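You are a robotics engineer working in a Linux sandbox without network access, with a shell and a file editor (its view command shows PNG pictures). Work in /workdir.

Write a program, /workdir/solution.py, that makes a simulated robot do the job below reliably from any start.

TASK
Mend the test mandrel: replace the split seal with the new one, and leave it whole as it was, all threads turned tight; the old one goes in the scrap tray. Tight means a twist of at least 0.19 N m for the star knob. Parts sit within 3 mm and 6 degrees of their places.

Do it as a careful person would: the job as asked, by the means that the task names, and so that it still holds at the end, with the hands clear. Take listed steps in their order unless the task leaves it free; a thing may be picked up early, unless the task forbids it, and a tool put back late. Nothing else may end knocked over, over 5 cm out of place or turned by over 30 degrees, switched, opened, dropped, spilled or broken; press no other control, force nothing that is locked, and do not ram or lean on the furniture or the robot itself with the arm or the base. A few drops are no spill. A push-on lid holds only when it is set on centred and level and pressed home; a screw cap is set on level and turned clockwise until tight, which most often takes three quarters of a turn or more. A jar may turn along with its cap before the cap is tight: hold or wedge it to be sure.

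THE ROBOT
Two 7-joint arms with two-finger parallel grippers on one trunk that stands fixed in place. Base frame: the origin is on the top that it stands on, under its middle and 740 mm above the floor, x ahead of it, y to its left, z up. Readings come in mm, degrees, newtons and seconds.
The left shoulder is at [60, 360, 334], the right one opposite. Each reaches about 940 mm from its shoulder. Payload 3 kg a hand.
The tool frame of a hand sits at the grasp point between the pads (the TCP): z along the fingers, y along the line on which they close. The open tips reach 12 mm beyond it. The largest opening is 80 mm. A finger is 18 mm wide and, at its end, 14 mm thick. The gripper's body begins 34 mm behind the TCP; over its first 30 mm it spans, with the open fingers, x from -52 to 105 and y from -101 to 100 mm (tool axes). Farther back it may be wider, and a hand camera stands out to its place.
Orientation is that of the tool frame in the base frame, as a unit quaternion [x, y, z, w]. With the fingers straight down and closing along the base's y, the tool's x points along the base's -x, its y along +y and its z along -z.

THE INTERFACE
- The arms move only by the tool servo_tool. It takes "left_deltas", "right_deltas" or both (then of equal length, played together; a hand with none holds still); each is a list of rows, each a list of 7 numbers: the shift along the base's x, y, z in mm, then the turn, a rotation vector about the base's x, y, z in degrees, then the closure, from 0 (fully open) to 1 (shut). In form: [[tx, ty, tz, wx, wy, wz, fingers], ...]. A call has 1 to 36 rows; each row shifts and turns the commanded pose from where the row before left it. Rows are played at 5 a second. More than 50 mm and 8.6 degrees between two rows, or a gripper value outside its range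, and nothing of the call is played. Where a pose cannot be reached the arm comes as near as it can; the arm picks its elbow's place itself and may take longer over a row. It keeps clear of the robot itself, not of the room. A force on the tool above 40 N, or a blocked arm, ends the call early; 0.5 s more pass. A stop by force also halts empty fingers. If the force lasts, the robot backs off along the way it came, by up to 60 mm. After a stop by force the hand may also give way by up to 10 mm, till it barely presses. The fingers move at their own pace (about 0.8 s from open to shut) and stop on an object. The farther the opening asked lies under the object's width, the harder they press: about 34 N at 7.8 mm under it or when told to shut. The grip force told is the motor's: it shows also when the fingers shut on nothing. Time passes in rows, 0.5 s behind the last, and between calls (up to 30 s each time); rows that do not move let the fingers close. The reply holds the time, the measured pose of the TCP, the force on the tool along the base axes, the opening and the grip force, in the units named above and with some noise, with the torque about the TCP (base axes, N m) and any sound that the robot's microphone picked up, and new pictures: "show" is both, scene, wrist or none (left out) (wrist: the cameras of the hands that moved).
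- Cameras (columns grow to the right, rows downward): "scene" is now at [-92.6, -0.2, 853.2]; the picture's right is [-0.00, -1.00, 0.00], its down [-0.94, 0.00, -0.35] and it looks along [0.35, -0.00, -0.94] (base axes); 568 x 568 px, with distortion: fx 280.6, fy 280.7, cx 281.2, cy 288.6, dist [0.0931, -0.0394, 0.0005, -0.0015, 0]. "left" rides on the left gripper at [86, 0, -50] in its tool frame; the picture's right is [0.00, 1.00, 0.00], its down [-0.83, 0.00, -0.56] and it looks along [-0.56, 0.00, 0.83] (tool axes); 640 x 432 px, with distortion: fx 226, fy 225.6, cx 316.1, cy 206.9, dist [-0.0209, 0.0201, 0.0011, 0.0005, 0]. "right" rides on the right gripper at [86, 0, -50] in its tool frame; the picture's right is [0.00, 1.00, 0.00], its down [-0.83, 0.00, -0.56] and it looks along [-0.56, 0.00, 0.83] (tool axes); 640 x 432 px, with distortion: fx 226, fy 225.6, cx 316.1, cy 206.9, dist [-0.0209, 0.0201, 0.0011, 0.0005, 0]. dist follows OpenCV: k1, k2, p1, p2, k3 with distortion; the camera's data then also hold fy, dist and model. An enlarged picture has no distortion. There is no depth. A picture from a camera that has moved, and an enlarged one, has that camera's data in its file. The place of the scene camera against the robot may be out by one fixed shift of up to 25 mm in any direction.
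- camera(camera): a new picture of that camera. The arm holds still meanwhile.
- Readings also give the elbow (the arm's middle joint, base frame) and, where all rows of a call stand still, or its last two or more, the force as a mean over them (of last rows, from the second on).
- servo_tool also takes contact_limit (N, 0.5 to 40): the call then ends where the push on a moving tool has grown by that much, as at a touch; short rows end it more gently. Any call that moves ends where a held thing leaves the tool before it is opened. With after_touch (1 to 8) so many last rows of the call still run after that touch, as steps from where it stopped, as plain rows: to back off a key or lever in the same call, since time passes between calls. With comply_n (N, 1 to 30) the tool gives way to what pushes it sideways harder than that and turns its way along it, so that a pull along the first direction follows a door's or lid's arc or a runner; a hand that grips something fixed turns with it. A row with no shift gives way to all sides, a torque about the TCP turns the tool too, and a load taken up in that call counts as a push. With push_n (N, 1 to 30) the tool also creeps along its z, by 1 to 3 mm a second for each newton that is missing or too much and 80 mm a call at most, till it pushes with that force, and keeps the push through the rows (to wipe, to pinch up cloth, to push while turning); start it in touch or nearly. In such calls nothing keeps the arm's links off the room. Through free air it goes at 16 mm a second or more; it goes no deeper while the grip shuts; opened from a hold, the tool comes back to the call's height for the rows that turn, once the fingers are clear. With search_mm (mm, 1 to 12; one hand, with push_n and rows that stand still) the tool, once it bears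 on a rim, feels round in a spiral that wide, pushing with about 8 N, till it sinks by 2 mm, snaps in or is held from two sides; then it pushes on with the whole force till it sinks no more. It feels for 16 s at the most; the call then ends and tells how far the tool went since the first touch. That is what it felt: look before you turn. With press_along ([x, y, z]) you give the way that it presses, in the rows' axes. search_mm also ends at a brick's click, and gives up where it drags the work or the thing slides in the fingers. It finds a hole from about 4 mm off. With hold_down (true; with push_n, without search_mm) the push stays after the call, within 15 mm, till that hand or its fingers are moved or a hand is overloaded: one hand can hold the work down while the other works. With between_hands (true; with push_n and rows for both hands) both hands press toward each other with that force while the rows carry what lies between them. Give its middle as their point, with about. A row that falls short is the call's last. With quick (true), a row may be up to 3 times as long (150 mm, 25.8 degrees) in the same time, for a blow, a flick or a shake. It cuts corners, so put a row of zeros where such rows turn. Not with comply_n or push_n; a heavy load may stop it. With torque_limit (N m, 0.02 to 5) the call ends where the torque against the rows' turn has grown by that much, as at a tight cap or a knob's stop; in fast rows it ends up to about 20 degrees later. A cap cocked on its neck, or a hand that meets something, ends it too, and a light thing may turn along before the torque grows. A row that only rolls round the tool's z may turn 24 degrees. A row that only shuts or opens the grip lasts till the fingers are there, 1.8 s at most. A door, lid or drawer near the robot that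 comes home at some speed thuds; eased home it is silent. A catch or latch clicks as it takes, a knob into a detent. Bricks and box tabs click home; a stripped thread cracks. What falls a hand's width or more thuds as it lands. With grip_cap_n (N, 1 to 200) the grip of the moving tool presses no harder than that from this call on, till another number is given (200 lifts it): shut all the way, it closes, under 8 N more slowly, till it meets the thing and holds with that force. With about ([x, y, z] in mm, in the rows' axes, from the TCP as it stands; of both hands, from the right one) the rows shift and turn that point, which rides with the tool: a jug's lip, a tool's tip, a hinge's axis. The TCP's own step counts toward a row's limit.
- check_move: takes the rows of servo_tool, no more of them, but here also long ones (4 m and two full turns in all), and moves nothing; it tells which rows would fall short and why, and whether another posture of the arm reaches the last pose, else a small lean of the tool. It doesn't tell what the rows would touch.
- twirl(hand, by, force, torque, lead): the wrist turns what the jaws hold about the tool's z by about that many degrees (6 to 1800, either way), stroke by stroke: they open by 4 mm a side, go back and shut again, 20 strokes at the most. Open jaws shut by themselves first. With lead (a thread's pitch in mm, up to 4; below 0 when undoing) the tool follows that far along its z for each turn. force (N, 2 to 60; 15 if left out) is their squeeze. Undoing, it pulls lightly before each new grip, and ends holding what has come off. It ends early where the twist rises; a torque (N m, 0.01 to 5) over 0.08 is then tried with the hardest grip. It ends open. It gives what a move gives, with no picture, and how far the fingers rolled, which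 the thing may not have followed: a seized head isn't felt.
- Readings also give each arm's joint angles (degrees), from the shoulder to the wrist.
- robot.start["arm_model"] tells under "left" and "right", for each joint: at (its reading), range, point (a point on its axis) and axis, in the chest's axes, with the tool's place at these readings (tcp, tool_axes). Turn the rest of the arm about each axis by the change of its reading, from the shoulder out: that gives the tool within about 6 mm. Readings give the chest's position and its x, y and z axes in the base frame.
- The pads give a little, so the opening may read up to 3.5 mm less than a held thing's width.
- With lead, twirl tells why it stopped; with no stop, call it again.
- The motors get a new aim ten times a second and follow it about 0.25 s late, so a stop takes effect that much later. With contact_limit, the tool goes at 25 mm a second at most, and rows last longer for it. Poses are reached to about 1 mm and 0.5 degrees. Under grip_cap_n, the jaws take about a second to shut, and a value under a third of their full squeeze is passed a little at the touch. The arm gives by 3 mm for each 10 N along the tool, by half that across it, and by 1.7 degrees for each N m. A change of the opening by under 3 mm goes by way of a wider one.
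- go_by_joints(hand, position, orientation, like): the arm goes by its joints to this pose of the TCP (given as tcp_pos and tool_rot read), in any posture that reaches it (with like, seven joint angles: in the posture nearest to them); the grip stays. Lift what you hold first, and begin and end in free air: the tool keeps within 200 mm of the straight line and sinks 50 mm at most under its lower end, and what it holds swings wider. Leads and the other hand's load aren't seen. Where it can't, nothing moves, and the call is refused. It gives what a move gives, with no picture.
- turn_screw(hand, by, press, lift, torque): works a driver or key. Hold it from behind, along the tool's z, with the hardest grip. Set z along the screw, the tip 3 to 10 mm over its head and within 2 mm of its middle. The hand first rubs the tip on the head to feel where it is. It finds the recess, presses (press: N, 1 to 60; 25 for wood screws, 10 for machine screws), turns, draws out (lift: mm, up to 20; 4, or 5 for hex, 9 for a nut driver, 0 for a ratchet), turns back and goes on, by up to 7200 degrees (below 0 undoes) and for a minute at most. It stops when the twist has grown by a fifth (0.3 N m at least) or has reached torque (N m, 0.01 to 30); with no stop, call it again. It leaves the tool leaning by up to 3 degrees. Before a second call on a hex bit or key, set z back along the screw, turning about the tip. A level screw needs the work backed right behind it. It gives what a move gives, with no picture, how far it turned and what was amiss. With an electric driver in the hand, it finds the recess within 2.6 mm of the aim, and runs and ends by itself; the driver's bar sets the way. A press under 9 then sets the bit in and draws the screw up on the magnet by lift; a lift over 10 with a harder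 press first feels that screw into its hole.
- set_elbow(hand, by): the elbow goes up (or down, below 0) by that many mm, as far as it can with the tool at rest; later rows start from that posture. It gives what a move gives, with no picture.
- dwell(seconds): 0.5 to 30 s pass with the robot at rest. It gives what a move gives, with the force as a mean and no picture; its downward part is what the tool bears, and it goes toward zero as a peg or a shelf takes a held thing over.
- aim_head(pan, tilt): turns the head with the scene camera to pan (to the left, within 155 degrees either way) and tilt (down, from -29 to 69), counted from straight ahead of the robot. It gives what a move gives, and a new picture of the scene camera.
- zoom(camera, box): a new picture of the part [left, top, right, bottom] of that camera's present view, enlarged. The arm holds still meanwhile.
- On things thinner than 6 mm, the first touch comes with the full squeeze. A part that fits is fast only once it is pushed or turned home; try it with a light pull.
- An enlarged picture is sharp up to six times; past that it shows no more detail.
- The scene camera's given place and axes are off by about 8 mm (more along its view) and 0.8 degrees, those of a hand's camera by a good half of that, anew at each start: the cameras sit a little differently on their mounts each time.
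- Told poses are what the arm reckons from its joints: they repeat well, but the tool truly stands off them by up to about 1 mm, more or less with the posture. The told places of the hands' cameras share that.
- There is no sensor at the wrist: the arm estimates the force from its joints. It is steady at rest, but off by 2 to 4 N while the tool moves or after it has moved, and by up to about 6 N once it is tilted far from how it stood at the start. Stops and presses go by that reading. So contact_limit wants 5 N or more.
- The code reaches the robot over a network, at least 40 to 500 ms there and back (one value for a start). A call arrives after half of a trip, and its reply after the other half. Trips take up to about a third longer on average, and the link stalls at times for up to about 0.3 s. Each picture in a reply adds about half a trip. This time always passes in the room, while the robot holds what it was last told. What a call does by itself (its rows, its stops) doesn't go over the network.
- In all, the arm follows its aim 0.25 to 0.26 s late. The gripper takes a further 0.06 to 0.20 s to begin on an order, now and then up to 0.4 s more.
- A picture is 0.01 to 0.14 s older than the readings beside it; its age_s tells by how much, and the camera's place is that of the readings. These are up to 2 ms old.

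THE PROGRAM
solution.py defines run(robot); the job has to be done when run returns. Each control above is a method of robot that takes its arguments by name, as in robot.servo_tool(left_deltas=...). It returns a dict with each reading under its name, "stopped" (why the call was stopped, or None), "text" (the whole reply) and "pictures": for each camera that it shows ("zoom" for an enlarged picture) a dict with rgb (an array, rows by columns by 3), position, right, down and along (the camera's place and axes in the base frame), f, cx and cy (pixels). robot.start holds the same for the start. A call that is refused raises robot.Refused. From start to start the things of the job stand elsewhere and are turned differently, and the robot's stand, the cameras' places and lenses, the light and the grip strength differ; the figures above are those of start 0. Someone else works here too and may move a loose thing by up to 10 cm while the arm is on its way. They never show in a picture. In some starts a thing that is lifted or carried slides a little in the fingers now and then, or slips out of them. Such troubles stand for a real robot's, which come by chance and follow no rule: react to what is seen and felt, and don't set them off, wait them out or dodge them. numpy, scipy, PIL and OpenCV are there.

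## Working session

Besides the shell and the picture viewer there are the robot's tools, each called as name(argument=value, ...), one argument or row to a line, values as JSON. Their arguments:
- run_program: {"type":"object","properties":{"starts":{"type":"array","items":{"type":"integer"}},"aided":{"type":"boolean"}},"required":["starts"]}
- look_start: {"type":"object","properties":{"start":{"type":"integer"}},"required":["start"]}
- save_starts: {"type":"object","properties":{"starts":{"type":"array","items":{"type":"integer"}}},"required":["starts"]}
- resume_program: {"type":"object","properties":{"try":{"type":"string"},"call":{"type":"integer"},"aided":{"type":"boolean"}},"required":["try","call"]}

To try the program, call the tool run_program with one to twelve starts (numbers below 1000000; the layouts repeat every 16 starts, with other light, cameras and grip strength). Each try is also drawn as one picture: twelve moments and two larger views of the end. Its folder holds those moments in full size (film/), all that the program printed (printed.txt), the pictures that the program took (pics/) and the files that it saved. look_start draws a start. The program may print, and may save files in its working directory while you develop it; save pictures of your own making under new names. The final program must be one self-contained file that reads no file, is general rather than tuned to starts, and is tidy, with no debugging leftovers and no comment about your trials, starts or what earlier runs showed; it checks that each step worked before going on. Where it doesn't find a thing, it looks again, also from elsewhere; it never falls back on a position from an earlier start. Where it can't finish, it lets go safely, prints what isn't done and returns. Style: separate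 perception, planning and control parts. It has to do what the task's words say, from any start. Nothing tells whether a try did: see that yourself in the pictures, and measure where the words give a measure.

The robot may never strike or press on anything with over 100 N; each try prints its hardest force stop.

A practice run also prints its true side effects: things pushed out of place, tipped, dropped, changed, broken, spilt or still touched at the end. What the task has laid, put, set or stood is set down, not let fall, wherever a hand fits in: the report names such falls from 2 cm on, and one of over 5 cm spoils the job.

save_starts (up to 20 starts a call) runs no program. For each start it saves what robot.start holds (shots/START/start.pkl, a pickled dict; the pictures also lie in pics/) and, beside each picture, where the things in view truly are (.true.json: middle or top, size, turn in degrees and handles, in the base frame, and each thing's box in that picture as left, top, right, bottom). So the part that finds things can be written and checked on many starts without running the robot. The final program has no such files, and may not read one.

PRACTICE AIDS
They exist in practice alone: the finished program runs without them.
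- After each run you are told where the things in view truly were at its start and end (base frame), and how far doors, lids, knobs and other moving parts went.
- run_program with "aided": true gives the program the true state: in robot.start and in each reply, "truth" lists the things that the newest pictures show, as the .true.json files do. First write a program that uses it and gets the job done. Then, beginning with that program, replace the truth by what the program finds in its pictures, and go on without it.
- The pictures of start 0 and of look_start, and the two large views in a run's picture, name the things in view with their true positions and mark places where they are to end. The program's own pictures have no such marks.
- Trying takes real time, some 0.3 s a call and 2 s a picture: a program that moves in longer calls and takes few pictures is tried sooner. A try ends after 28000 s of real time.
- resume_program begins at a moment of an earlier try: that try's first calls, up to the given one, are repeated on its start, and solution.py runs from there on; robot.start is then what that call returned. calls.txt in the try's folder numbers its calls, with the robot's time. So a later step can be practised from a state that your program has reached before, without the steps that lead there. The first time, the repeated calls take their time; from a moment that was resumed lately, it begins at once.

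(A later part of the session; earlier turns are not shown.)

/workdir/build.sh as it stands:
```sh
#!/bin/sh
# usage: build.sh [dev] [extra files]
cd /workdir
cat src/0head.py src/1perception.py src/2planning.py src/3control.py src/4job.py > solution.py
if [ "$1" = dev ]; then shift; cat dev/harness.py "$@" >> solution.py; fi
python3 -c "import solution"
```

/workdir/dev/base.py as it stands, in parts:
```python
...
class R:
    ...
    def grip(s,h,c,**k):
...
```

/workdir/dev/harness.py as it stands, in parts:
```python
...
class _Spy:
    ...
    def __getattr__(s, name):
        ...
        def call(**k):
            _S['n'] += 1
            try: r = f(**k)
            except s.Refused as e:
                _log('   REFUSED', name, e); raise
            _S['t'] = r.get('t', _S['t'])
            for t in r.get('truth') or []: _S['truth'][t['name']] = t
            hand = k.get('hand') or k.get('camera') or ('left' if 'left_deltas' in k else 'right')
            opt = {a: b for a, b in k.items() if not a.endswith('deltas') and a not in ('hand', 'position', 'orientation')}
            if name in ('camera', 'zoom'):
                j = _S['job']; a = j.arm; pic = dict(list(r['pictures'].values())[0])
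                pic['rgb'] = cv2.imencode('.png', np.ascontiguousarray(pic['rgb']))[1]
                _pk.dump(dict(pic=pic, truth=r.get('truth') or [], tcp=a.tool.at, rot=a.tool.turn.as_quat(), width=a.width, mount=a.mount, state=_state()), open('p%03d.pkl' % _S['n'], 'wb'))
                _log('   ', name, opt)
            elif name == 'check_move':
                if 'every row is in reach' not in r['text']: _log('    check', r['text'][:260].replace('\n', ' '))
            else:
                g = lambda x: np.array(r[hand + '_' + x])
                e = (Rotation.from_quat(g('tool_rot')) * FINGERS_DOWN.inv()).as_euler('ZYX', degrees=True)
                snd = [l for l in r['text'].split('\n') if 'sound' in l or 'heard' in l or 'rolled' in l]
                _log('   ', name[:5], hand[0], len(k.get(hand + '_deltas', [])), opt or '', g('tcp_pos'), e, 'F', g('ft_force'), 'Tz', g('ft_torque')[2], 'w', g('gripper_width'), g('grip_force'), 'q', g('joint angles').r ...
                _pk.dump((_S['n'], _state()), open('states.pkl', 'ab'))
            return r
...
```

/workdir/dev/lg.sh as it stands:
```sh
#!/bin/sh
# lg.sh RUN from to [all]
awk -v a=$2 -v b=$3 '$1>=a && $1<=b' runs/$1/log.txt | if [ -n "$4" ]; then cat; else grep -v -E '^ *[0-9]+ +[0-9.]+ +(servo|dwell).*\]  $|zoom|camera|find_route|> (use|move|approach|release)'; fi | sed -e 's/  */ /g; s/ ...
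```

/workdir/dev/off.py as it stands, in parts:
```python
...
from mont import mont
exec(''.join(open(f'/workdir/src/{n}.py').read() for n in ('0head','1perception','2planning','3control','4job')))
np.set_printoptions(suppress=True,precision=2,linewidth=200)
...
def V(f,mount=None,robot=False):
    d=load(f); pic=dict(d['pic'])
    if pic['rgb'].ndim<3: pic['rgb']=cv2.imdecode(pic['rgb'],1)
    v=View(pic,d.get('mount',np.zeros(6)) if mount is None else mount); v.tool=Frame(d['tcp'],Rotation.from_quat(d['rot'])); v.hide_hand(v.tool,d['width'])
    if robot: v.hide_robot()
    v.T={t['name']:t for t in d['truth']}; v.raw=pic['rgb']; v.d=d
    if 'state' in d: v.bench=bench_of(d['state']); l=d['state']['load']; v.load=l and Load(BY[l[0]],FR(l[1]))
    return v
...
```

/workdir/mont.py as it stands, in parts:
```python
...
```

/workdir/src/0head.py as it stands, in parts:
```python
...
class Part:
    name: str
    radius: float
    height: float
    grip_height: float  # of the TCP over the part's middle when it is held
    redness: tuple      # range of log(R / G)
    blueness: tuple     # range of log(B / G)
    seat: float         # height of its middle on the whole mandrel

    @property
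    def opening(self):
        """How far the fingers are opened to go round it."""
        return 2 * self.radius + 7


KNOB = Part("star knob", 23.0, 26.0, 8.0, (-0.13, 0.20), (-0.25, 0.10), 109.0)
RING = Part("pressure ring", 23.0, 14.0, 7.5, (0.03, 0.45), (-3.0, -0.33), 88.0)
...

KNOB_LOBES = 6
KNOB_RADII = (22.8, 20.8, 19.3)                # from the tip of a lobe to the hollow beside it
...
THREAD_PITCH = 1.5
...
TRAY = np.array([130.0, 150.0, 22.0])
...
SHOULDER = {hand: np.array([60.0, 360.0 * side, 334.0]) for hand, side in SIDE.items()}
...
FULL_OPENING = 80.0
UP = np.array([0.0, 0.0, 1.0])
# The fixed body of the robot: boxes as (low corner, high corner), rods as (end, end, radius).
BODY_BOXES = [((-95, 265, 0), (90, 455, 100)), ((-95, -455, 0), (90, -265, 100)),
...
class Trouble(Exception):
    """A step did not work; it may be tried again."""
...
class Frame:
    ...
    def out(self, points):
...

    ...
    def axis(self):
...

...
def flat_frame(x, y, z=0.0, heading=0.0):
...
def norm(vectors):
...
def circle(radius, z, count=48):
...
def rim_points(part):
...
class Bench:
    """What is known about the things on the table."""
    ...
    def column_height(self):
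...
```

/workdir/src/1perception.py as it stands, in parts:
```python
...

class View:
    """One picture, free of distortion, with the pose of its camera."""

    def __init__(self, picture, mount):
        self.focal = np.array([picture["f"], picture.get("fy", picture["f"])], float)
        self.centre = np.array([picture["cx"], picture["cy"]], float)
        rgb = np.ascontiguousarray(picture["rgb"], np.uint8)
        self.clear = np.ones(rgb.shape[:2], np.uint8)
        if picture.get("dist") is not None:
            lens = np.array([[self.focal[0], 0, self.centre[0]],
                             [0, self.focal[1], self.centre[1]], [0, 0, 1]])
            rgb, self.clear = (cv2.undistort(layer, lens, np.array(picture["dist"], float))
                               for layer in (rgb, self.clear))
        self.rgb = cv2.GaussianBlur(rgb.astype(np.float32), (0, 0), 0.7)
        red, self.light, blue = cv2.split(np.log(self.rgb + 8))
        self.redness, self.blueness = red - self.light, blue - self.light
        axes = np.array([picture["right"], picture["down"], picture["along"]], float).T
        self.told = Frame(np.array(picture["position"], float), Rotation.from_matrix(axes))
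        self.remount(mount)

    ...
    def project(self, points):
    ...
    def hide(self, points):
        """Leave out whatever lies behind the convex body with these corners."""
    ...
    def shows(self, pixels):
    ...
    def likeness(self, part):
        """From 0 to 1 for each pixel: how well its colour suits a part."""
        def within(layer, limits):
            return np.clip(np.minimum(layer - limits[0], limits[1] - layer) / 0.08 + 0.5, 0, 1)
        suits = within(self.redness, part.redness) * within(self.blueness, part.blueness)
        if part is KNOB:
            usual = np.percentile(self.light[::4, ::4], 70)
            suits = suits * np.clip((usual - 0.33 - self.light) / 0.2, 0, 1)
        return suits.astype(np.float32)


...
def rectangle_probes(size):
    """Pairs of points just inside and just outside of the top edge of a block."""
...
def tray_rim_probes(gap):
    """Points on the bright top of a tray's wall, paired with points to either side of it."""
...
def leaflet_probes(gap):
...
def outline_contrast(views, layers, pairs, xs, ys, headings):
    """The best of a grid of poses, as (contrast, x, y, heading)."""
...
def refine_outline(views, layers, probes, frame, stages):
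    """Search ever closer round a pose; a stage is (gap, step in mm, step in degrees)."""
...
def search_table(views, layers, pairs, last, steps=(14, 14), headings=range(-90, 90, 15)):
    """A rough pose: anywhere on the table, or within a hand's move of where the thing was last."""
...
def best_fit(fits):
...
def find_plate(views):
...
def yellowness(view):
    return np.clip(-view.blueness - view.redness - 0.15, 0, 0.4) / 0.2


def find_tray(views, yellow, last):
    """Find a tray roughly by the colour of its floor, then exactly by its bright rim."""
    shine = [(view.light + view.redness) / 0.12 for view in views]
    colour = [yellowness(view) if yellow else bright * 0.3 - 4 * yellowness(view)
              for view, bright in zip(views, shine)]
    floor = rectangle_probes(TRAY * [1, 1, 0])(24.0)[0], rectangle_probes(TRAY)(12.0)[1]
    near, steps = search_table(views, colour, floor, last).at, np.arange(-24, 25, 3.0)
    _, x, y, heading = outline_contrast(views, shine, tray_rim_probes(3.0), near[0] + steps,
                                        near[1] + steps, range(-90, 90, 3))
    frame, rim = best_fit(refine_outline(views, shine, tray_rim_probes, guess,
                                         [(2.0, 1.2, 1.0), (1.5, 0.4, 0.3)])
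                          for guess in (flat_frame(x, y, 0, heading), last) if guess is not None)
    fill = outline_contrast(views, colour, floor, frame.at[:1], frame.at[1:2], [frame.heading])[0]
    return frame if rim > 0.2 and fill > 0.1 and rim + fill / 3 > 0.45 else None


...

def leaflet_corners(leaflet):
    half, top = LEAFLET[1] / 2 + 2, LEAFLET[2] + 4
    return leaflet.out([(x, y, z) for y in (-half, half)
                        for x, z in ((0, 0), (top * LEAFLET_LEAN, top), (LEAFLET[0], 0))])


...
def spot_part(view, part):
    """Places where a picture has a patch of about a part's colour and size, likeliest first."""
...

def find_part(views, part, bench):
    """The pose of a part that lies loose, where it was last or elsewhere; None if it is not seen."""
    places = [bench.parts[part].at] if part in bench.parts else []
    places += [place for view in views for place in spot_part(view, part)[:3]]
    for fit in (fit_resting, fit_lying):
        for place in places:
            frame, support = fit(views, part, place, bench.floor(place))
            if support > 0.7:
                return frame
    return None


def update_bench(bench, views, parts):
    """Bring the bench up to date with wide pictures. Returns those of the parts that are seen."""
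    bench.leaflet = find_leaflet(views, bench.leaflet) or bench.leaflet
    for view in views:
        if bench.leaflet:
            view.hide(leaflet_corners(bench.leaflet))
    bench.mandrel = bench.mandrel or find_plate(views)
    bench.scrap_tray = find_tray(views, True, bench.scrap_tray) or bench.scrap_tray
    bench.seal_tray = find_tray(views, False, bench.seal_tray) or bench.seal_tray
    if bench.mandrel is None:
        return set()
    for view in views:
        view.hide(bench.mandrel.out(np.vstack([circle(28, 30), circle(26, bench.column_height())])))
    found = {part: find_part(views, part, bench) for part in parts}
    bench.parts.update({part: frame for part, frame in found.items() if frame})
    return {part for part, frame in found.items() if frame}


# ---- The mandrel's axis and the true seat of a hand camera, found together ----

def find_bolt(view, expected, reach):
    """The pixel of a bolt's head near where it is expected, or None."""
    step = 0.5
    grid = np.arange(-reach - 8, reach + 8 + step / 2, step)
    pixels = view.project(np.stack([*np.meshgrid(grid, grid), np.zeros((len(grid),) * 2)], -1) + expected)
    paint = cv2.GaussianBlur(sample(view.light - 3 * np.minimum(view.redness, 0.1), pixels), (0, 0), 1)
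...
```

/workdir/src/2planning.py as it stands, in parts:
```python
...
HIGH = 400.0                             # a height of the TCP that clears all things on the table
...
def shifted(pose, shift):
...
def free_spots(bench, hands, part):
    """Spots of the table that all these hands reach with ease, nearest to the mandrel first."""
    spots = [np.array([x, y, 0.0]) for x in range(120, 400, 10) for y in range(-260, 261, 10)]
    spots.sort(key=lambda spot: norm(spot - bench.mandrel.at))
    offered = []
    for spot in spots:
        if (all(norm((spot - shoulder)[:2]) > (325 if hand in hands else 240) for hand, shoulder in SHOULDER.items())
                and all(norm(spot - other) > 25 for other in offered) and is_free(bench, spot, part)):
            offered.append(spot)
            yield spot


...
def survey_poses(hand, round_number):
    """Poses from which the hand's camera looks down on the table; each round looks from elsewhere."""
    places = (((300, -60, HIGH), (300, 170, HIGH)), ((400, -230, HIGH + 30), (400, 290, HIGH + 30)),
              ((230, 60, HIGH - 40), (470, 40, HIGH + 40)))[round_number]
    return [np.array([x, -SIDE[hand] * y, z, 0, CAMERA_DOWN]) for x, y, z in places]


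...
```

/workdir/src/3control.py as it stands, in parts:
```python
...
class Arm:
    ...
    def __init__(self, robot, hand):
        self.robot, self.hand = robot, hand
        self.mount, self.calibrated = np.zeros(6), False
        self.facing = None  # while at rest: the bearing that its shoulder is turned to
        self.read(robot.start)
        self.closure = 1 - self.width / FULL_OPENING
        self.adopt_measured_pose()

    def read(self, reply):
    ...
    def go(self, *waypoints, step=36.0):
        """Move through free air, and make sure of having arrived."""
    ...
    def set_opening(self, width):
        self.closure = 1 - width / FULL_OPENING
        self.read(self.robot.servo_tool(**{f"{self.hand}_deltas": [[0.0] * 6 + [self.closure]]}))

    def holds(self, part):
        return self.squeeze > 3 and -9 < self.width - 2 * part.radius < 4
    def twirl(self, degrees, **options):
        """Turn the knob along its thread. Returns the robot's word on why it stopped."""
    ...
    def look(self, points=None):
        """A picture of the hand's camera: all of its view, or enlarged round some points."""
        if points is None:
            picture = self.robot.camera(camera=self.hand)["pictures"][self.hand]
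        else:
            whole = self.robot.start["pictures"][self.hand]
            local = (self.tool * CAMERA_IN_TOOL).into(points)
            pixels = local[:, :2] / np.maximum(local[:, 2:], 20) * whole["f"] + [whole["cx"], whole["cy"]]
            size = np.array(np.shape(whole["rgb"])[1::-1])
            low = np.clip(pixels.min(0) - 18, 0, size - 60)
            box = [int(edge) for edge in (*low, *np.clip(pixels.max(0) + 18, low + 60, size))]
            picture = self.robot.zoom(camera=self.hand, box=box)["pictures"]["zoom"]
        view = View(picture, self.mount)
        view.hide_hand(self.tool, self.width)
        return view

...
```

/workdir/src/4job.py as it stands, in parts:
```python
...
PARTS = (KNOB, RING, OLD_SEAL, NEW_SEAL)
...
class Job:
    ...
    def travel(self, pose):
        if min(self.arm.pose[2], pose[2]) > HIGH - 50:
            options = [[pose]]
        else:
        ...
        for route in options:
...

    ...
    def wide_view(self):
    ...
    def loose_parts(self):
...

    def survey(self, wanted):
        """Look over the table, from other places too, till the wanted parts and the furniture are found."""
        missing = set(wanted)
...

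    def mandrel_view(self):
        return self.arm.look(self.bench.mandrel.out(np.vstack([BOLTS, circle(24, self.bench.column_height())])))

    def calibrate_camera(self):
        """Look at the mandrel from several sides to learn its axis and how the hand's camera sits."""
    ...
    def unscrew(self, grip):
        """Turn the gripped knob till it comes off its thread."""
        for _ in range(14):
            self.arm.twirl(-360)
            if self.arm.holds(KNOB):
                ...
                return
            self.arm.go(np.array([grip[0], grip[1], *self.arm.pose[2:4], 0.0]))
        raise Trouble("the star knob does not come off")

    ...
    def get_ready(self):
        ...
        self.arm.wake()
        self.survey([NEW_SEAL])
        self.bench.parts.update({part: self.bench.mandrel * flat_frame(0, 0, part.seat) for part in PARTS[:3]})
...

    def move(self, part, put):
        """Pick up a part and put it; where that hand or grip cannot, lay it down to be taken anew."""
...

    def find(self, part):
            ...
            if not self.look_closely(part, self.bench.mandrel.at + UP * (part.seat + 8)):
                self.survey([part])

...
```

```bash
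cd /workdir && cat > dev/ed.py <<'EOF'
class F:
    def __init__(s,n): s.p='/workdir/src/'+{0:'0head',1:'1perception',2:'2planning',3:'3control',4:'4job'}[n]+'.py' if isinstance(n,int) else n; s.t=open(s.p).read()
    def r(s,a,b):
        assert a in s.t, ('missing',a); s.t=s.t.replace(a,b); return s
    def cut(s,a,b,new):
        i=s.t.index(a); j=len(s.t) if b is None else s.t.index(b,i+1); s.t=s.t[:i]+new+s.t[j:]; return s
    def w(s): open(s.p,'w').write(s.t)
EOF
python3 - <<'EOF'
exec(open('dev/ed.py').read())
h=F(0)
h.cut("    redness: tuple","    seat: float",'''    warmth: tuple       # range of log(R / B)
    greenness: tuple    # range of log(G * G / (R * B))
''')
h.cut('KNOB = Part(','KNOB_LOBES','''KNOB = Part("star knob", 23.0, 26.0, 8.0, (-0.10, 0.32), (-0.10, 0.16), 109.0)
RING = Part("pressure ring", 23.0, 14.0, 7.5, (0.27, 3.0), (0.05, 3.0), 88.0)
OLD_SEAL = Part("split seal", 27.0, 16.0, 6.5, (0.23, 0.95), (-0.17, 0.11), 73.0)
NEW_SEAL = Part("new seal", 27.0, 16.0, 6.5, (0.75, 3.0), (-3.0, -0.10), 73.0)

''')
h.r('''UP = np.array([0.0, 0.0, 1.0])
''','''GRIPPER_COLOUR = np.array([1.03, 1.0, 0.92])
UP = np.array([0.0, 0.0, 1.0])
''').w()
p=F(1)
p.r('''class View:
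    """One picture, free of distortion, with the pose of its camera."""

    def __init__(self, picture, mount):''','''def colour_cast(picture):
    """The tint of a hand's camera, judged by the gripper's body at the foot of its picture."""
    rgb = np.asarray(picture["rgb"], float)
    body = np.median(rgb[-14:-4, rgb.shape[1] // 3:-rgb.shape[1] // 3], axis=(0, 1)) + 8
    return body / body[1] / GRIPPER_COLOUR


class View:
    """One picture, free of distortion and tint, with the pose of its camera."""

    def __init__(self, picture, mount, cast):''')
p.r("cv2.GaussianBlur(rgb.astype(np.float32), (0, 0), 0.7)","cv2.GaussianBlur((rgb / cast).astype(np.float32), (0, 0), 0.7)")
p.r("self.redness, self.blueness = red - self.light, blue - self.light","self.redness, self.warmth, self.greenness = red - self.light, red - blue, 2 * self.light - red - blue")
p.r("within(self.redness, part.redness) * within(self.blueness, part.blueness)","within(self.warmth, part.warmth) * within(self.greenness, part.greenness)")
p.r("usual - 0.33 - self.light","usual - 0.22 - self.light")
p.r("-view.blueness - view.redness - 0.15","view.greenness - 0.15")
p.cut("def find_tray(","def leaflet_corners",'''def share_shown(views, points):
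    return np.any([view.shows(view.project(points)) for view in views], axis=0).mean()


def find_tray(views, yellow, last):
    """Find a tray by the colour of its floor and by its bright rim; None if it is not well seen."""
    shine = [(view.light + view.redness) / 0.12 for view in views]
    colour = [yellowness(view) if yellow else bright * 0.3 - 4 * yellowness(view)
              for view, bright in zip(views, shine)]
    floor = rectangle_probes(TRAY * [1, 1, 0])(24.0)[0], rectangle_probes(TRAY)(12.0)[1]

    def fit(guess, bonus):
        frame, rim = refine_outline(views, shine, tray_rim_probes, guess, [(2.5, 1.2, 1.0), (1.5, 0.4, 0.3)])
        fill = outline_contrast(views, colour, floor, frame.at[:1], frame.at[1:2], [frame.heading])[0]
        seen = share_shown(views, frame.out(tray_rim_probes(0.0)[0])) > 0.55 and rim > 0.2 and fill > 0.1
        return frame, seen * (rim + fill / 3 + bonus)

    rough, steps = search_table(views, colour, floor, last), np.arange(-24, 25, 3.0)
    fits = [fit(last, 0.1)] if last else []
    for first in (-45, 45):
        _, x, y, heading = outline_contrast(views, shine, tray_rim_probes(3.0), rough.at[0] + steps,
                                            rough.at[1] + steps, range(first, first + 90, 3))
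        fits.append(fit(flat_frame(x, y, 0, heading), 0.0))
    frame, score = best_fit(fits)
    return frame if score > 0.47 else None


def find_leaflet(views, last):
    light = [view.light / 0.15 for view in views]
    paper = [cv2.morphologyEx(layer, cv2.MORPH_CLOSE, np.ones((5, 5))) for layer in light]
    rough = search_table(views, paper, leaflet_probes(9.0), last, (7, 16), range(-39, 40, 3))
    frame, score = refine_outline(views, light, leaflet_probes, rough, [(6.0, 3.5, 0.8), (4.0, 1.2, 0.3)])
    if last and refine_outline(views, light, leaflet_probes, last, [(4.0, 1.5, 0.4)])[1] > score - 0.2:
        return last
    return frame if score > 0.6 else None


''')
p.cut("def find_part(","# ---- The mandrel's axis and",'''def find_part(views, part, bench):
    """The pose of a part that lies loose, where it was last or elsewhere; None if it is not seen."""
    last = bench.parts.get(part)
    places = [place for view in views for place in spot_part(view, part)[:4]]
    trials = [(fit_resting, place) for place in places]
    if last is None:
        trials += [(fit_lying, place) for place in places]
    elif share_shown(views, last.out(rim_points(part))) > 0.6:
        trials.insert(0, (fit_resting if abs(last.axis[2]) > 0.99 else fit_lying, last.at))
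    for fit, place in trials:
        frame, support = fit(views, part, place, bench.floor(place))
        if support > 0.72:
            return frame
    return None


def update_bench(bench, views, parts):
    """Bring the bench up to date with wide pictures. Returns the names of the things that are seen."""
    found = {"leaflet": find_leaflet(views, bench.leaflet)}
    bench.leaflet = found["leaflet"] or bench.leaflet
    for view in views if bench.leaflet else []:
        view.hide(leaflet_corners(bench.leaflet))
    found["mandrel"] = bench.mandrel = bench.mandrel or find_plate(views)
    for view in views if bench.mandrel else []:
        view.hide(bench.mandrel.out(np.vstack([circle(28, 30), circle(26, bench.column_height())])))
    found["scrap tray"] = find_tray(views, True, bench.scrap_tray)
    found["seal tray"] = find_tray(views, False, bench.seal_tray)
    bench.scrap_tray = found["scrap tray"] or bench.scrap_tray
    bench.seal_tray = found["seal tray"] or bench.seal_tray
    for part in parts:
        found[part.name] = find_part(views, part, bench)
        if found[part.name]:
            bench.parts[part] = found[part.name]
    return {name for name, frame in found.items() if frame}


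''').w()
q=F(2)
q.r("((300, -60, HIGH), (300, 170, HIGH)), ((400, -230, HIGH + 30), (400, 290, HIGH + 30)),\n              ((230, 60, HIGH - 40), (470, 40, HIGH + 40)))","((300, -60, HIGH), (300, 170, HIGH)), ((360, 230, HIGH), (370, -230, HIGH)),\n              ((230, 60, HIGH - 40), (380, 40, HIGH + 40)))")
q.r("spots.sort(key=lambda spot: norm(spot - bench.mandrel.at))","spots.sort(key=lambda spot: norm(spot - bench.mandrel.at)\n               + sum(max(0, 400 - norm((spot - SHOULDER[hand])[:2])) for hand in hands))")
q.r("325 if hand in hands else 240","325 if hand in hands else 200").w()
c=F(3)
c.r("View(picture, self.mount)","View(picture, self.mount, self.cast)")
c.r("        self.facing = None  #","        self.cast = colour_cast(robot.start[\"pictures\"][hand])\n        self.facing = None  #")
c.r('''        self.closure = 1 - width / FULL_OPENING
        self.read(self.robot.servo_tool(**{f"{self.hand}_deltas": [[0.0] * 6 + [self.closure]]}))
''','''        self.closure = 1 - width / FULL_OPENING
        if abs(self.width - width) > 1:
            self.read(self.robot.servo_tool(**{f"{self.hand}_deltas": [[0.0] * 6 + [self.closure]]}))
''').w()
j=F(4)
j.cut("    def survey(","    def mandrel_view(",'''    def survey(self, needed, hoped_for=()):
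        """Look over the table, from other places too, till the things with these names are seen."""
        missing = {*needed, *hoped_for}
        for round_number in range(3):
            views = []
            for pose in survey_poses(self.arm.hand, round_number):
                try:
                    self.travel(pose)
                except NoWay:
                    continue
                views.append(self.wide_view())
            if views:
                parts = [part for part in PARTS if part.name in missing or part in self.loose_parts()]
                missing -= update_bench(self.bench, views, parts)
            if not missing:
                return
        if missing & set(needed):
            raise Trouble("not found: " + ", ".join(missing & set(needed)))

''')
j.cut("        self.survey([NEW_SEAL])","    def move(",'''        self.survey(["mandrel"], ["leaflet"])
        self.bench.parts.update({part: self.bench.mandrel * flat_frame(0, 0, part.seat) for part in PARTS[:3]})
        self.calibrate_camera()
        self.travel(survey_poses(self.arm.hand, 0)[0])
        self.bench = Bench(self.bench.mandrel, parts=self.bench.parts)
        self.survey(["scrap tray", NEW_SEAL.name], ["leaflet", "seal tray"])

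''')
j.r("self.survey([part])","self.survey([part.name])")
j.r('''        for _ in range(14):
            self.arm.twirl(-360)''','''        for turns in range(1, 13):
            self.arm.twirl(-360)''')
j.r("self.arm.go(np.array([grip[0], grip[1], *self.arm.pose[2:4], 0.0]))","self.arm.go([*shifted(grip, UP * min(turns, 7) * THREAD_PITCH)[:3], self.arm.pose[3], 0.0])")
j.r('''        if min(self.arm.pose[2], pose[2]) > HIGH - 50:''','''        if np.allclose(pose, self.arm.pose):
            return None
        if min(self.arm.pose[2], pose[2]) > HIGH - 50:''')
j.w()
d=F('/workdir/dev/harness.py'); d.r("mount=a.mount,","mount=a.mount, cast=a.cast,").w()
d=F('/workdir/dev/off.py'); d.r("if mount is None else mount)","if mount is None else mount,d.get('cast',np.ones(3)))").w()
EOF
./build.sh dev
```

```text
(no output)
```

run_program(
  starts=[0,2,4,11,12,13],
  aided=true,
)

```text
start 0: the program ran to its end; ended at 741 s after 202 calls; force stops 0; side effects: none; picture: runs/013_start0/film.png
truly, at the start (base frame, mm): seal middle [67.0, 168.0, 8.0], turned 25.0 degrees; pressure ring middle [195.0, 80.0, 88.0], turned -90.0 degrees; star knob middle [195.0, 80.0, 109.0], turned -90.0 degrees; split seal middle [195.0, 80.0, 73.0], turned -90.0 degrees; scrap top [195.0, -170.0, 4.0], turned -90.0 degrees; mandrel leaflet middle [396.0, -28.0, 133.0], turned -92.0 degrees
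truly, at the end (base frame, mm): distance sleeve middle [195.0, 80.0, 45.0], turned -90.0 degrees; backing ring middle [195.0, 80.0, 60.0], turned -90.0 degrees; seal middle [195.0, 80.0, 73.0], turned 44.0 degrees; pressure ring middle [195.0, 80.0, 88.0], turned -95.0 degrees; star knob middle [195.0, 80.0, 108.0], turned -104.0 degrees; split seal middle [195.0, -169.0, 12.0], turned -17.0 degrees; scrap top [195.0, -170.0, 4.0], turned -90.0 degrees; mandrel leaflet middle [396.0, -28.0, 133.0], turned -92.0 degrees; scrap tray middle [195.0, -170.0, 11.0], turned -90.0 degrees
The mandrel is mended.
calls 202 t 740.9 real 565

start 2: the program ran to its end; ended at 557 s after 233 calls; force stops 1, the hardest at 40 N; side effects: none; picture: runs/013_start2/film.png
truly, at the start (base frame, mm): distance sleeve middle [195.0, 80.0, 45.0], turned -90.0 degrees; backing ring middle [195.0, 80.0, 60.0], turned -90.0 degrees; seal middle [334.0, 93.0, 8.0], turned -49.0 degrees; pressure ring middle [195.0, 80.0, 88.0], turned -90.0 degrees; star knob middle [195.0, 80.0, 109.0], turned -90.0 degrees; split seal middle [195.0, 80.0, 73.0], turned -90.0 degrees; scrap top [195.0, -170.0, 4.0], turned -90.0 degrees; mandrel leaflet middle [502.0, 197.0, 133.0], turned -94.0 degrees
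truly, at the end (base frame, mm): distance sleeve middle [195.0, 80.0, 45.0], turned -90.0 degrees; backing ring middle [195.0, 80.0, 60.0], turned -90.0 degrees; seal middle [348.0, 136.0, 8.0], turned -49.0 degrees; pressure ring middle [279.0, 201.0, 7.0], turned -113.0 degrees; star knob middle [310.0, 10.0, 13.0], turned 108.0 degrees; split seal middle [199.0, -170.0, 12.0], turned -87.0 degrees; scrap top [195.0, -170.0, 4.0], turned -90.0 degrees
Trying again: the pressure ring is not where it was laid.
Trying again: the pressure ring is not where it was.
Trying again: the pressure ring is not where it was.
Trying again: the pressure ring is not where it was laid.
Trying again: row 1 steps farther than a row can; nothing moved.
Trying again: row 1 steps farther than a row can; nothing moved.
Trying again: row 1 steps farther than a row can; nothing moved.
Trying again: row 1 steps farther than a row can; nothing moved.
Trying again: row 1 steps farther than a row can; nothing moved.
Giving up: row 1 steps farther than a row can; nothing moved. Not done: fit the new seal; refit the pressure ring; screw the star knob on tight.
CRASH ^^^^^^^^^^^^^^^^^^^^^^^^^^^^^^^^^^^^^^^^^^^^^^^^^^^^^^^^^^^^^^^^^^
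  File "solution.py", line 1538, in call
    try: r = f(**k)
             ~^^^^^
    return self._answer()
           ~~~~~~~~~~~~^^
Refused: row 1 steps farther than a row can; nothing moved

calls 233 t 555.5 real 426

start 4: the program ran to its end; ended at 649 s after 176 calls; force stops 0; side effects: none; picture: runs/013_start4/film.png
truly, at the start (base frame, mm): distance sleeve middle [195.0, 180.0, 45.0], turned -90.0 degrees; backing ring middle [195.0, 180.0, 60.0], turned -90.0 degrees; seal middle [51.0, 179.0, 8.0], turned 92.0 degrees; pressure ring middle [195.0, 180.0, 88.0], turned -90.0 degrees; star knob middle [195.0, 180.0, 109.0], turned -90.0 degrees; split seal middle [195.0, 180.0, 73.0], turned -90.0 degrees; scrap top [195.0, -70.0, 4.0], turned -90.0 degrees; mandrel leaflet middle [471.0, 143.0, 133.0], turned -102.0 degrees; seal tray middle [205.0, 420.0, 11.0], turned -90.0 degrees
truly, at the end (base frame, mm): distance sleeve middle [195.0, 180.0, 45.0], turned -90.0 degrees; backing ring middle [195.0, 180.0, 60.0], turned -90.0 degrees; seal middle [195.0, 180.0, 73.0], turned 87.0 degrees; pressure ring middle [195.0, 180.0, 88.0], turned -91.0 degrees; star knob middle [195.0, 180.0, 109.0], turned -111.0 degrees; split seal middle [191.0, -70.0, 12.0], turned -85.0 degrees; scrap top [195.0, -70.0, 4.0], turned -90.0 degrees; scrap tray middle [195.0, -70.0, 11.0], turned -90.0 degrees; mandrel leaflet middle [471.0, 143.0, 133.0], turned -102.0 degrees
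The mandrel is mended.
calls 176 t 649.2 real 525

start 11: the program ran to its end; ended at 668 s after 159 calls; force stops 0; side effects: none; picture: runs/013_start11/film.png
truly, at the start (base frame, mm): seal middle [81.0, 184.0, 12.0], turned -112.0 degrees; pressure ring middle [195.0, -20.0, 88.0], turned -90.0 degrees; star knob middle [195.0, -20.0, 109.0], turned -90.0 degrees; split seal middle [195.0, -20.0, 73.0], turned -90.0 degrees; scrap top [195.0, -270.0, 4.0], turned -90.0 degrees; mandrel leaflet middle [453.0, -133.0, 133.0], turned -101.0 degrees
truly, at the end (base frame, mm): distance sleeve middle [195.0, -20.0, 45.0], turned -90.0 degrees; seal middle [81.0, 184.0, 12.0], turned -112.0 degrees; pressure ring middle [195.0, -20.0, 88.0], turned -90.0 degrees; star knob middle [371.0, 94.0, 13.0], turned 168.0 degrees; split seal middle [195.0, -20.0, 73.0], turned -90.0 degrees; scrap top [195.0, -270.0, 4.0], turned -90.0 degrees; mandrel leaflet middle [453.0, -133.0, 133.0], turned -101.0 degrees
Trying again: the right arm was stopped: stopped in row 10 (right hand): the held thing left the tool; the commanded pose is now the measured one.
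Trying again: not found: star knob.
Trying again: not found: star knob.
Trying again: not found: star knob.
Trying again: not found: star knob.
Giving up: not found: star knob. Not done: take off the star knob; take off the pressure ring; lay the split seal in the scrap tray; fit the new seal; refit the pressure ring; screw the star knob on tight.
calls 159 t 667.9 real 688

start 12: the program ran to its end; ended at 734 s after 210 calls; force stops 0; side effects: none; picture: runs/013_start12/film.png
truly, at the start (base frame, mm): distance sleeve middle [195.0, -20.0, 45.0], turned -90.0 degrees; backing ring middle [195.0, -20.0, 60.0], turned -90.0 degrees; seal middle [33.0, 200.0, 8.0], turned -113.0 degrees; pressure ring middle [195.0, -20.0, 88.0], turned -90.0 degrees; star knob middle [195.0, -20.0, 109.0], turned -90.0 degrees; split seal middle [195.0, -20.0, 73.0], turned -90.0 degrees; scrap top [195.0, -270.0, 4.0], turned -90.0 degrees; mandrel leaflet middle [470.0, -69.0, 133.0], turned -82.0 degrees; scrap tray middle [195.0, -270.0, 11.0], turned -90.0 degrees
truly, at the end (base frame, mm): distance sleeve middle [195.0, -20.0, 45.0], turned -90.0 degrees; backing ring middle [195.0, -20.0, 60.0], turned -90.0 degrees; seal middle [195.0, -20.0, 73.0], turned -83.0 degrees; pressure ring middle [195.0, -20.0, 88.0], turned -95.0 degrees; star knob middle [195.0, -20.0, 109.0], turned -86.0 degrees; split seal middle [193.0, -268.0, 12.0], turned -113.0 degrees; scrap top [195.0, -270.0, 4.0], turned -90.0 degrees; mandrel leaflet middle [470.0, -69.0, 133.0], turned -82.0 degrees
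The mandrel is mended.
calls 210 t 734.0 real 565

start 13: the program ran to its end; ended at 401 s after 138 calls; force stops 0; side effects: none; picture: runs/013_start13/film.png
truly, at the start (base frame, mm): seal middle [213.0, 327.0, 12.0], turned -115.0 degrees; pressure ring middle [195.0, 80.0, 88.0], turned -90.0 degrees; star knob middle [195.0, 80.0, 109.0], turned -90.0 degrees; split seal middle [195.0, 80.0, 73.0], turned -90.0 degrees; scrap top [195.0, -170.0, 4.0], turned -90.0 degrees; mandrel leaflet middle [483.0, 173.0, 133.0], turned -89.0 degrees; seal tray middle [252.0, 336.0, 11.0], turned -105.0 degrees
truly, at the end (base frame, mm): distance sleeve middle [195.0, 80.0, 45.0], turned -90.0 degrees; backing ring middle [195.0, 80.0, 60.0], turned -90.0 degrees; seal middle [213.0, 327.0, 12.0], turned -115.0 degrees; pressure ring middle [199.0, 202.0, 7.0], turned 58.0 degrees; star knob middle [301.0, 21.0, 13.0], turned 101.0 degrees; split seal middle [193.0, -175.0, 12.0], turned -87.0 degrees; scrap top [195.0, -170.0, 4.0], turned -90.0 degrees
Trying again: row 1 steps farther than a row can; nothing moved.
Trying again: row 1 steps farther than a row can; nothing moved.
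Trying again: row 1 steps farther than a row can; nothing moved.
Trying again: row 1 steps farther than a row can; nothing moved.
Trying again: row 1 steps farther than a row can; nothing moved.
Giving up: row 1 steps farther than a row can; nothing moved. Not done: fit the new seal; refit the pressure ring; screw the star knob on tight.
CRASH ^^^^^^^^^^^^^^^^^^^^^^^^^^^^^^^^^^^^^^^^^^^^^^^^^^^^^^^^^^^^^^^^^^
  File "solution.py", line 1538, in call
    try: r = f(**k)
             ~^^^^^
    return self._answer()
           ~~~~~~~~~~~~^^
Refused: row 1 steps farther than a row can; nothing moved

calls 138 t 399.4 real 275
```

```bash
cd /workdir
grep -n -E ' ! |REFUSED|passed its|left the tool' runs/013_start{2,11,13}/log.txt | cut -c1-150 | awk -F: '!s[$1 substr($3,1,5)]++' | head -24; dev/lg.sh 013_start13 119 128 all | grep -v find_
```

```text
runs/013_start2/log.txt:111:  75  304.7 ! lay_down the pressure ring is not where it was laid
runs/013_start2/log.txt:146:  91  332.8 ! approach the pressure ring is not where it was
runs/013_start2/log.txt:182: 107  360.8 ! approach the pressure ring is not where it was
runs/013_start2/log.txt:246: 141  416.0 ! lay_down the pressure ring is not where it was laid
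runs/013_start2/log.txt:314: 179  484.1     go_by r 0 {'like': [70.0, 0.0, -70.0, 58.0, 0.0, 122.0, 0.0]} [ 596.2 -246.   598.5] [-18.6 -25.8 -32.3] F
runs/013_start2/log.txt:364: 216  543.5    REFUSED servo_tool row 1 steps farther than a row can; nothing moved
runs/013_start2/log.txt:372: 219  544.9    REFUSED servo_tool row 1 steps farther than a row can; nothing moved
runs/013_start2/log.txt:380: 222  547.5    REFUSED servo_tool row 1 steps farther than a row can; nothing moved
runs/013_start2/log.txt:388: 225  550.2    REFUSED servo_tool row 1 steps farther than a row can; nothing moved
runs/013_start2/log.txt:396: 228  553.0    REFUSED servo_tool row 1 steps farther than a row can; nothing moved
runs/013_start2/log.txt:404: 231  555.5    REFUSED servo_tool row 1 steps farther than a row can; nothing moved
runs/013_start2/log.txt:406: 233  555.5    REFUSED servo_tool row 1 steps farther than a row can; nothing moved
runs/013_start11/log.txt:59:  46  287.1     servo r 14  [262.9   8.8 149.9] [173.1  -0.1   0.2] F [ 0.7 -1.8  0.3] Tz 0.1 w 0.0 27.9 q [  43   -2   18
runs/013_start11/log.txt:114:  68  341.9 ! survey not found: star knob
runs/013_start11/log.txt:172:  90  419.0 ! survey not found: star knob
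runs/013_start11/log.txt:227: 112  504.1 ! survey not found: star knob
runs/013_start11/log.txt:284: 135  581.4 ! survey not found: star knob
runs/013_start11/log.txt:336: 157  655.6 ! survey not found: star knob
runs/013_start13/log.txt:169: 119  384.3    REFUSED servo_tool row 1 steps farther than a row can; nothing moved
runs/013_start13/log.txt:179: 124  388.9    REFUSED servo_tool row 1 steps farther than a row can; nothing moved
runs/013_start13/log.txt:187: 127  391.6    REFUSED servo_tool row 1 steps farther than a row can; nothing moved
runs/013_start13/log.txt:195: 130  394.1    REFUSED servo_tool row 1 steps farther than a row can; nothing moved
runs/013_start13/log.txt:203: 133  396.8    REFUSED servo_tool row 1 steps farther than a row can; nothing moved
runs/013_start13/log.txt:211: 136  399.4    REFUSED servo_tool row 1 steps farther than a row can; nothing moved
 119 384.3 REFUSED servo_tool row 1 steps farther than a row can; nothing moved
 119 384.3 > back_off ()
 120 385.6 dwell r 0 {'seconds': 0.5} [545.1 -291.9 570.8] [12.7 19.6 -15.4] F [-0.9 0.7 0.3] Tz 0.12 w 79.6 0.1 q [-50 16 80 75 -29 124 6] 
 120 385.6 > move (new seal, method)
 120 385.6 > pick (new seal, [194.8 79.7 73. ])
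 120 385.6 > use (right)
 120 385.6 > approach (new seal)
 121 387.1 servo l 4 [504.1 360.6 616.4] [0.1 0. -0.1] F [1.7 0.2 3.4] Tz -0.23 w 79.9 0.0 q [60 -24 -44 92 -16 105 15] 
 122 388.9 go_by l 0 {'like': [42.311467046605244, 0.0, -42.311467046605244, 58.0, 0.0, 122.0, 0.0]} [512.9 360.2 717. ] [-0.2 0. 0. ] F [0.9 -1.7 2. ] Tz -0.3 w 79.9 0.1 q [44 0 -44 58 0 12
 124 388.9 REFUSED servo_tool row 1 steps farther than a row can; nothing moved
 124 388.9 > back_off ()
 125 391.6 dwell r 0 {'seconds': 0.5} [545. -291.9 570.9] [12.7 19.6 -15.4] F [-1.6 0.3 1. ] Tz 0.27 w 79.6 0.1 q [-50 16 80 75 -29 124 6] 
 125 391.6 > move (new seal, method)
 125 391.6 > pick (new seal, [194.8 79.7 73. ])
 125 391.6 > use (right)
 125 391.6 > approach (new seal)
 127 391.6 REFUSED servo_tool row 1 steps farther than a row can; nothing moved
 127 391.6 > back_off ()
 128 394.1 dwell r 0 {'seconds': 0.5} [545. -291.9 570.9] [12.7 19.6 -15.4] F [-1.7 0.3 1. ] Tz 0.28 w 79.6 0.0 q [-50 16 80 75 -29 124 6] 
 128 394.1 > move (new seal, method)
 128 394.1 > pick (new seal, [194.8 79.7 73. ])
 128 394.1 > use (right)
 128 394.1 > approach (new seal)
```

```bash
cd /workdir && grep -h -B1 go_by runs/013_start{2,13}/log.txt | grep -v '^--' | sed -e 's/  */ /g; s/F \[.* q / q /; s/, 58.0, 0.0, 122.0, 0.0//' | cut -c1-260; grep -h go_by runs/013_start{0,12}/log.txt | sed -e 's/  */ /g; s/F \[.* q / q /; s/, 58.0, 0.0, 122.0, 0.0//' | cut -c1-200; python3 dev/off.py 3 0.66 013_start2 75 91 107 141 013_start11 54 57
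```

```text
 1 2.6 servo l 9 [503.9 359.4 616.6] [0.1 0.1 0. ]  q [ 2 -15 -2 92 0 102 0] 
 2 5.3 go_by l 0 {'like': [70.0, 0.0, -70.0]} [512.7 360.1 716.2] [-0.2 0. 0. ]  q [ 55 0 -54 58 0 122 0] 
 178 481.6 servo r 14 [ 503.1 -359.8 617.2] [-0.1 0. 0.1]  q [-81 49 129 89 -42 120 37] 
 179 484.1 go_by r 0 {'like': [70.0, 0.0, -70.0]} [ 596.2 -246. 598.5] [-18.6 -25.8 -32.3]  q [-46 26 97 81 -66 119 59] stopped (right hand): the force on the tool passed its limit at 40 N (the readings are from after the stop); the commanded pose is now the m
 180 485.7 servo l 4 [504.3 359.7 616.5] [-0.2 -0.1 0.1]  q [ 54 -21 -40 92 -14 104 12] 
 181 488.2 go_by l 0 {'like': [0.0, 0.0, 0.0]} [512.4 359.9 716.5] [0.1 0.1 0.1]  q [ 12 0 -12 58 0 122 0] 
 214 541.5 servo l 14 [505.1 360.5 616.7] [-0.1 0. 0. ]  q [ 26 -16 -21 92 -6 103 5] 
 215 543.5 go_by l 0 {'like': [70.0, 0.0, -70.0]} [513. 360.4 716.4] [-0.1 0.1 -0.3]  q [ 58 0 -59 58 1 122 0] 
 1 2.4 servo l 9 [504. 359.7 617.3] [ 0. -0.1 0. ]  q [ -3 -15 2 92 0 102 0] 
 2 5.2 go_by l 0 {'like': [70.0, 0.0, -70.0]} [512.7 360.2 716.8] [-0.2 0.1 -0. ]  q [ 55 0 -55 58 0 122 0] 
 79 319.4 servo r 14 [ 503.2 -360.9 617.2] [ 0.2 -0. 0.3]  q [-88 43 128 90 -36 115 32] 
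 80 322.5 go_by r 0 {'like': [70.0, 0.0, -70.0]} [ 517.8 -335.8 574.4] [ 8.5 19.8 -5.6]  q [-68 32 106 78 -31 129 20] stopped (right hand): the arm was blocked; the commanded pose is now the measured one 
 81 323.9 servo l 4 [505.1 360. 616.5] [-0.1 0. 0.2]  q [ 55 -22 -41 92 -14 104 13] 
 82 326.4 go_by l 0 {'like': [0.0, 0.0, 0.0]} [512.7 360.2 716.6] [ 0. 0. -0.1]  q [ 9 0 -9 58 0 122 0] 
 115 378.2 servo l 14 [504.2 360. 615.9] [ 0.1 0.1 -0.2]  q [ 23 -16 -18 92 -5 103 5] 
 116 380.4 go_by l 0 {'like': [70.0, 0.0, -70.0]} [512.3 359.8 716.9] [ 0.1 0. -0.1]  q [ 59 0 -59 58 0 122 0] 
 117 381.8 servo r 4 [ 504.5 -360. 617.3] [-0.1 -0. -0.1]  q [-90 40 128 90 -34 114 30] 
 118 384.3 go_by r 0 {'like': [0.0, 0.0, 0.0]} [ 545.1 -291.9 570.9] [ 12.8 19.6 -15.3]  q [-50 16 80 75 -29 124 6] stopped (right hand): the arm was blocked; the commanded pose is now the measured one 
 121 387.1 servo l 4 [504.1 360.6 616.4] [ 0.1 0. -0.1]  q [ 60 -24 -44 92 -16 105 15] 
 122 388.9 go_by l 0 {'like': [42.311467046605244, 0.0, -42.311467046605244]} [512.9 360.2 717. ] [-0.2 0. 0. ]  q [ 44 0 -44 58 0 122 0] 
 2 5.7 go_by l 0 {'like': [70.0, 0.0, -70.0]} [513.1 360. 716.5] [ 0.2 -0.1 -0.2]  q [ 62 0 -63 58 0 122 0] 
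 81 339.1 go_by r 0 {'like': [70.0, 0.0, -70.0]} [ 512.5 -360.3 716.6] [0.2 0.2 0. ]  q [ 47 0 -48 58 0 122 0] 
 83 343.5 go_by l 0 {'like': [0.0, 0.0, 0.0]} [512.5 359.8 716.5] [-0.1 0.1 -0.1]  q [ 9 0 -9 58 0 122 0] 
 118 403.6 go_by l 0 {'like': [70.0, 0.0, -70.0]} [513. 359.9 717. ] [ 0.1 0. -0.1]  q [ 58 0 -58 58 0 122 0] 
 120 407.6 go_by r 0 {'like': [0.0, 0.0, 0.0]} [ 512.5 -360.1 716.6] [ 0. 0. -0.2]  q [ 8 0 -8 58 0 122 0] 
 2 5.4 go_by l 0 {'like': [70.0, 0.0, -70.0]} [513.1 359.8 716.9] [ 0. 0. -0.2]  q [ 56 0 -56 58 1 122 0] 
 82 349.0 go_by r 0 {'like': [70.0, 0.0, -70.0]} [ 512.8 -360. 716.5] [ 0.2 0.2 -0.1]  q [ 56 0 -56 58 0 122 -1] 
 84 353.1 go_by l 0 {'like': [0.0, 0.0, 0.0]} [512.8 359.9 716.6] [ 0.2 0.1 -0.1]  q [ 9 0 -9 58 0 122 0] 
 120 412.4 go_by l 0 {'like': [70.0, 0.0, -70.0]} [512.7 359.5 716.2] [ 0.3 0. -0.3]  q [ 57 0 -57 58 0 122 0] 
 122 416.5 go_by r 0 {'like': [0.0, 0.0, 0.0]} [ 512.7 -360.8 716.8] [-0.3 -0. -0.1]  q [ 8 0 -8 58 0 122 0] 
 125 424.9 go_by l 0 {'like': [95.39548769601069, 0.0, -95.39548769601069]} [512.8 359.3 716.4] [-0.1 0. 0.1]  q [ 84 1 -85 58 1 122 -1] Traceback (most recent call last):
  File "/workdir/dev/off.py", line 29, in <module>
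    if a.isdigit(): im=draw(P(run,int(a)),mask=False); cv2.putText(im,f'{run} {a}',(4,16),0,.55,(255,0,255),2); ims.append(im)
                            ~^^^^^^^^^^^^
  File "/workdir/dev/off.py", line 18, in P
    def P(run,n,**k): return V(f'/workdir/runs/{run}/p{n:03d}.pkl',**k)
                             ~^^^^^^^^^^^^^^^^^^^^^^^^^^^^^^^^^^^^^^^^^
  File "/workdir/dev/off.py", line 11, in V
    d=load(f); pic=dict(d['pic'])
  File "/workdir/dev/off.py", line 7, in load
    def load(f): return pickle.load(open(f,'rb'))
                                    ~~~~^^^^^^^^
FileNotFoundError: [Errno 2] No such file or directory: '/workdir/runs/013_start11/p054.pkl'
```

```bash
cd /workdir && ls runs/013_start11/p0[4-6]*.pkl | tr '\n' ' '; grep -E 'fit_lying \(pressure' runs/013_start2/log.txt | sed 's/  */ /g'; dev/lg.sh 013_start11 46 57 | grep 'star knob'
```

```text
runs/013_start11/p050.pkl runs/013_start11/p053.pkl runs/013_start11/p056.pkl runs/013_start11/p059.pkl runs/013_start11/p062.pkl runs/013_start11/p065.pkl runs/013_start11/p068.pkl  75 304.7 = fit_lying (pressure ring) (<[297.1 168.5 7. ] tilt 0.0 head -0>, 0.27) TRUE [303.0, 174.0, 7.0] tilt 0
 91 332.8 = fit_lying (pressure ring) (<[303.6 173.3 7. ] tilt 0.0 head -6>, 0.53) TRUE [303.0, 174.0, 7.0] tilt 0
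 107 360.8 = fit_lying (pressure ring) (<[303.7 173.2 7. ] tilt 0.0 head 18>, 0.51) TRUE [303.0, 174.0, 7.0] tilt 0
 124 386.2 = fit_lying (pressure ring) (<[304. 173.2 7. ] tilt 0.0 head -1>, 1.00) TRUE [303.0, 174.0, 7.0] tilt 0
 141 416.0 = fit_lying (pressure ring) (<[280.1 200.2 14.1] tilt 20.1 head 40>, 0.51) TRUE [281.0, 201.0, 7.0] tilt 0
 157 445.6 = fit_lying (pressure ring) (<[281.8 200.8 7. ] tilt 0.0 head -15>, 0.77) TRUE [281.0, 201.0, 7.0] tilt 0
 174 468.7 = fit_lying (pressure ring) (<[280. 200.1 7. ] tilt 0.0 head -6>, 0.80) TRUE [279.0, 201.0, 7.0] tilt 0
 50 290.8 = fit_on_post (star knob) (<[200.6 -27.4 109.2] tilt 0.0 head 16>, 0.20) TRUE [371.0, 94.0, 13.0] tilt 180
 50 290.8 > survey ((star knob))
 56 298.1 = fit_lying (star knob) (<[275.8 479.7 13. ] tilt 0.0 head -1>, 0.00) TRUE [371.0, 94.0, 13.0] tilt 180
 56 298.1 = fit_lying (star knob) (<[73.8 249.7 25.4] tilt 113.7 head 43>, 0.51) TRUE [371.0, 94.0, 13.0] tilt 180
 56 298.1 = fit_lying (star knob) (<[263.8 -59.2 23.3] tilt 93.6 head -89>, 0.55) TRUE [371.0, 94.0, 13.0] tilt 180
 56 298.1 = fit_lying (star knob) (<[86.8 124.4 25.5] tilt 100.2 head 117>, 0.63) TRUE [371.0, 94.0, 13.0] tilt 180
 56 298.1 = fit_lying (star knob) (<[264.7 -46.7 20.5] tilt 91.8 head -90>, 0.53) TRUE [371.0, 94.0, 13.0] tilt 180
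 56 298.1 = fit_lying (star knob) (<[87. 124. 25.5] tilt 100.1 head 117>, 0.64) TRUE [371.0, 94.0, 13.0] tilt 180
 56 298.1 = find_part (star knob) None TRUE [371.0, 94.0, 13.0] tilt 180
```

```bash
cd /workdir && python3 dev/off.py 3 0.66 013_start2 75 91 141 013_start11 53 56 65
```

```text
(no output)
```

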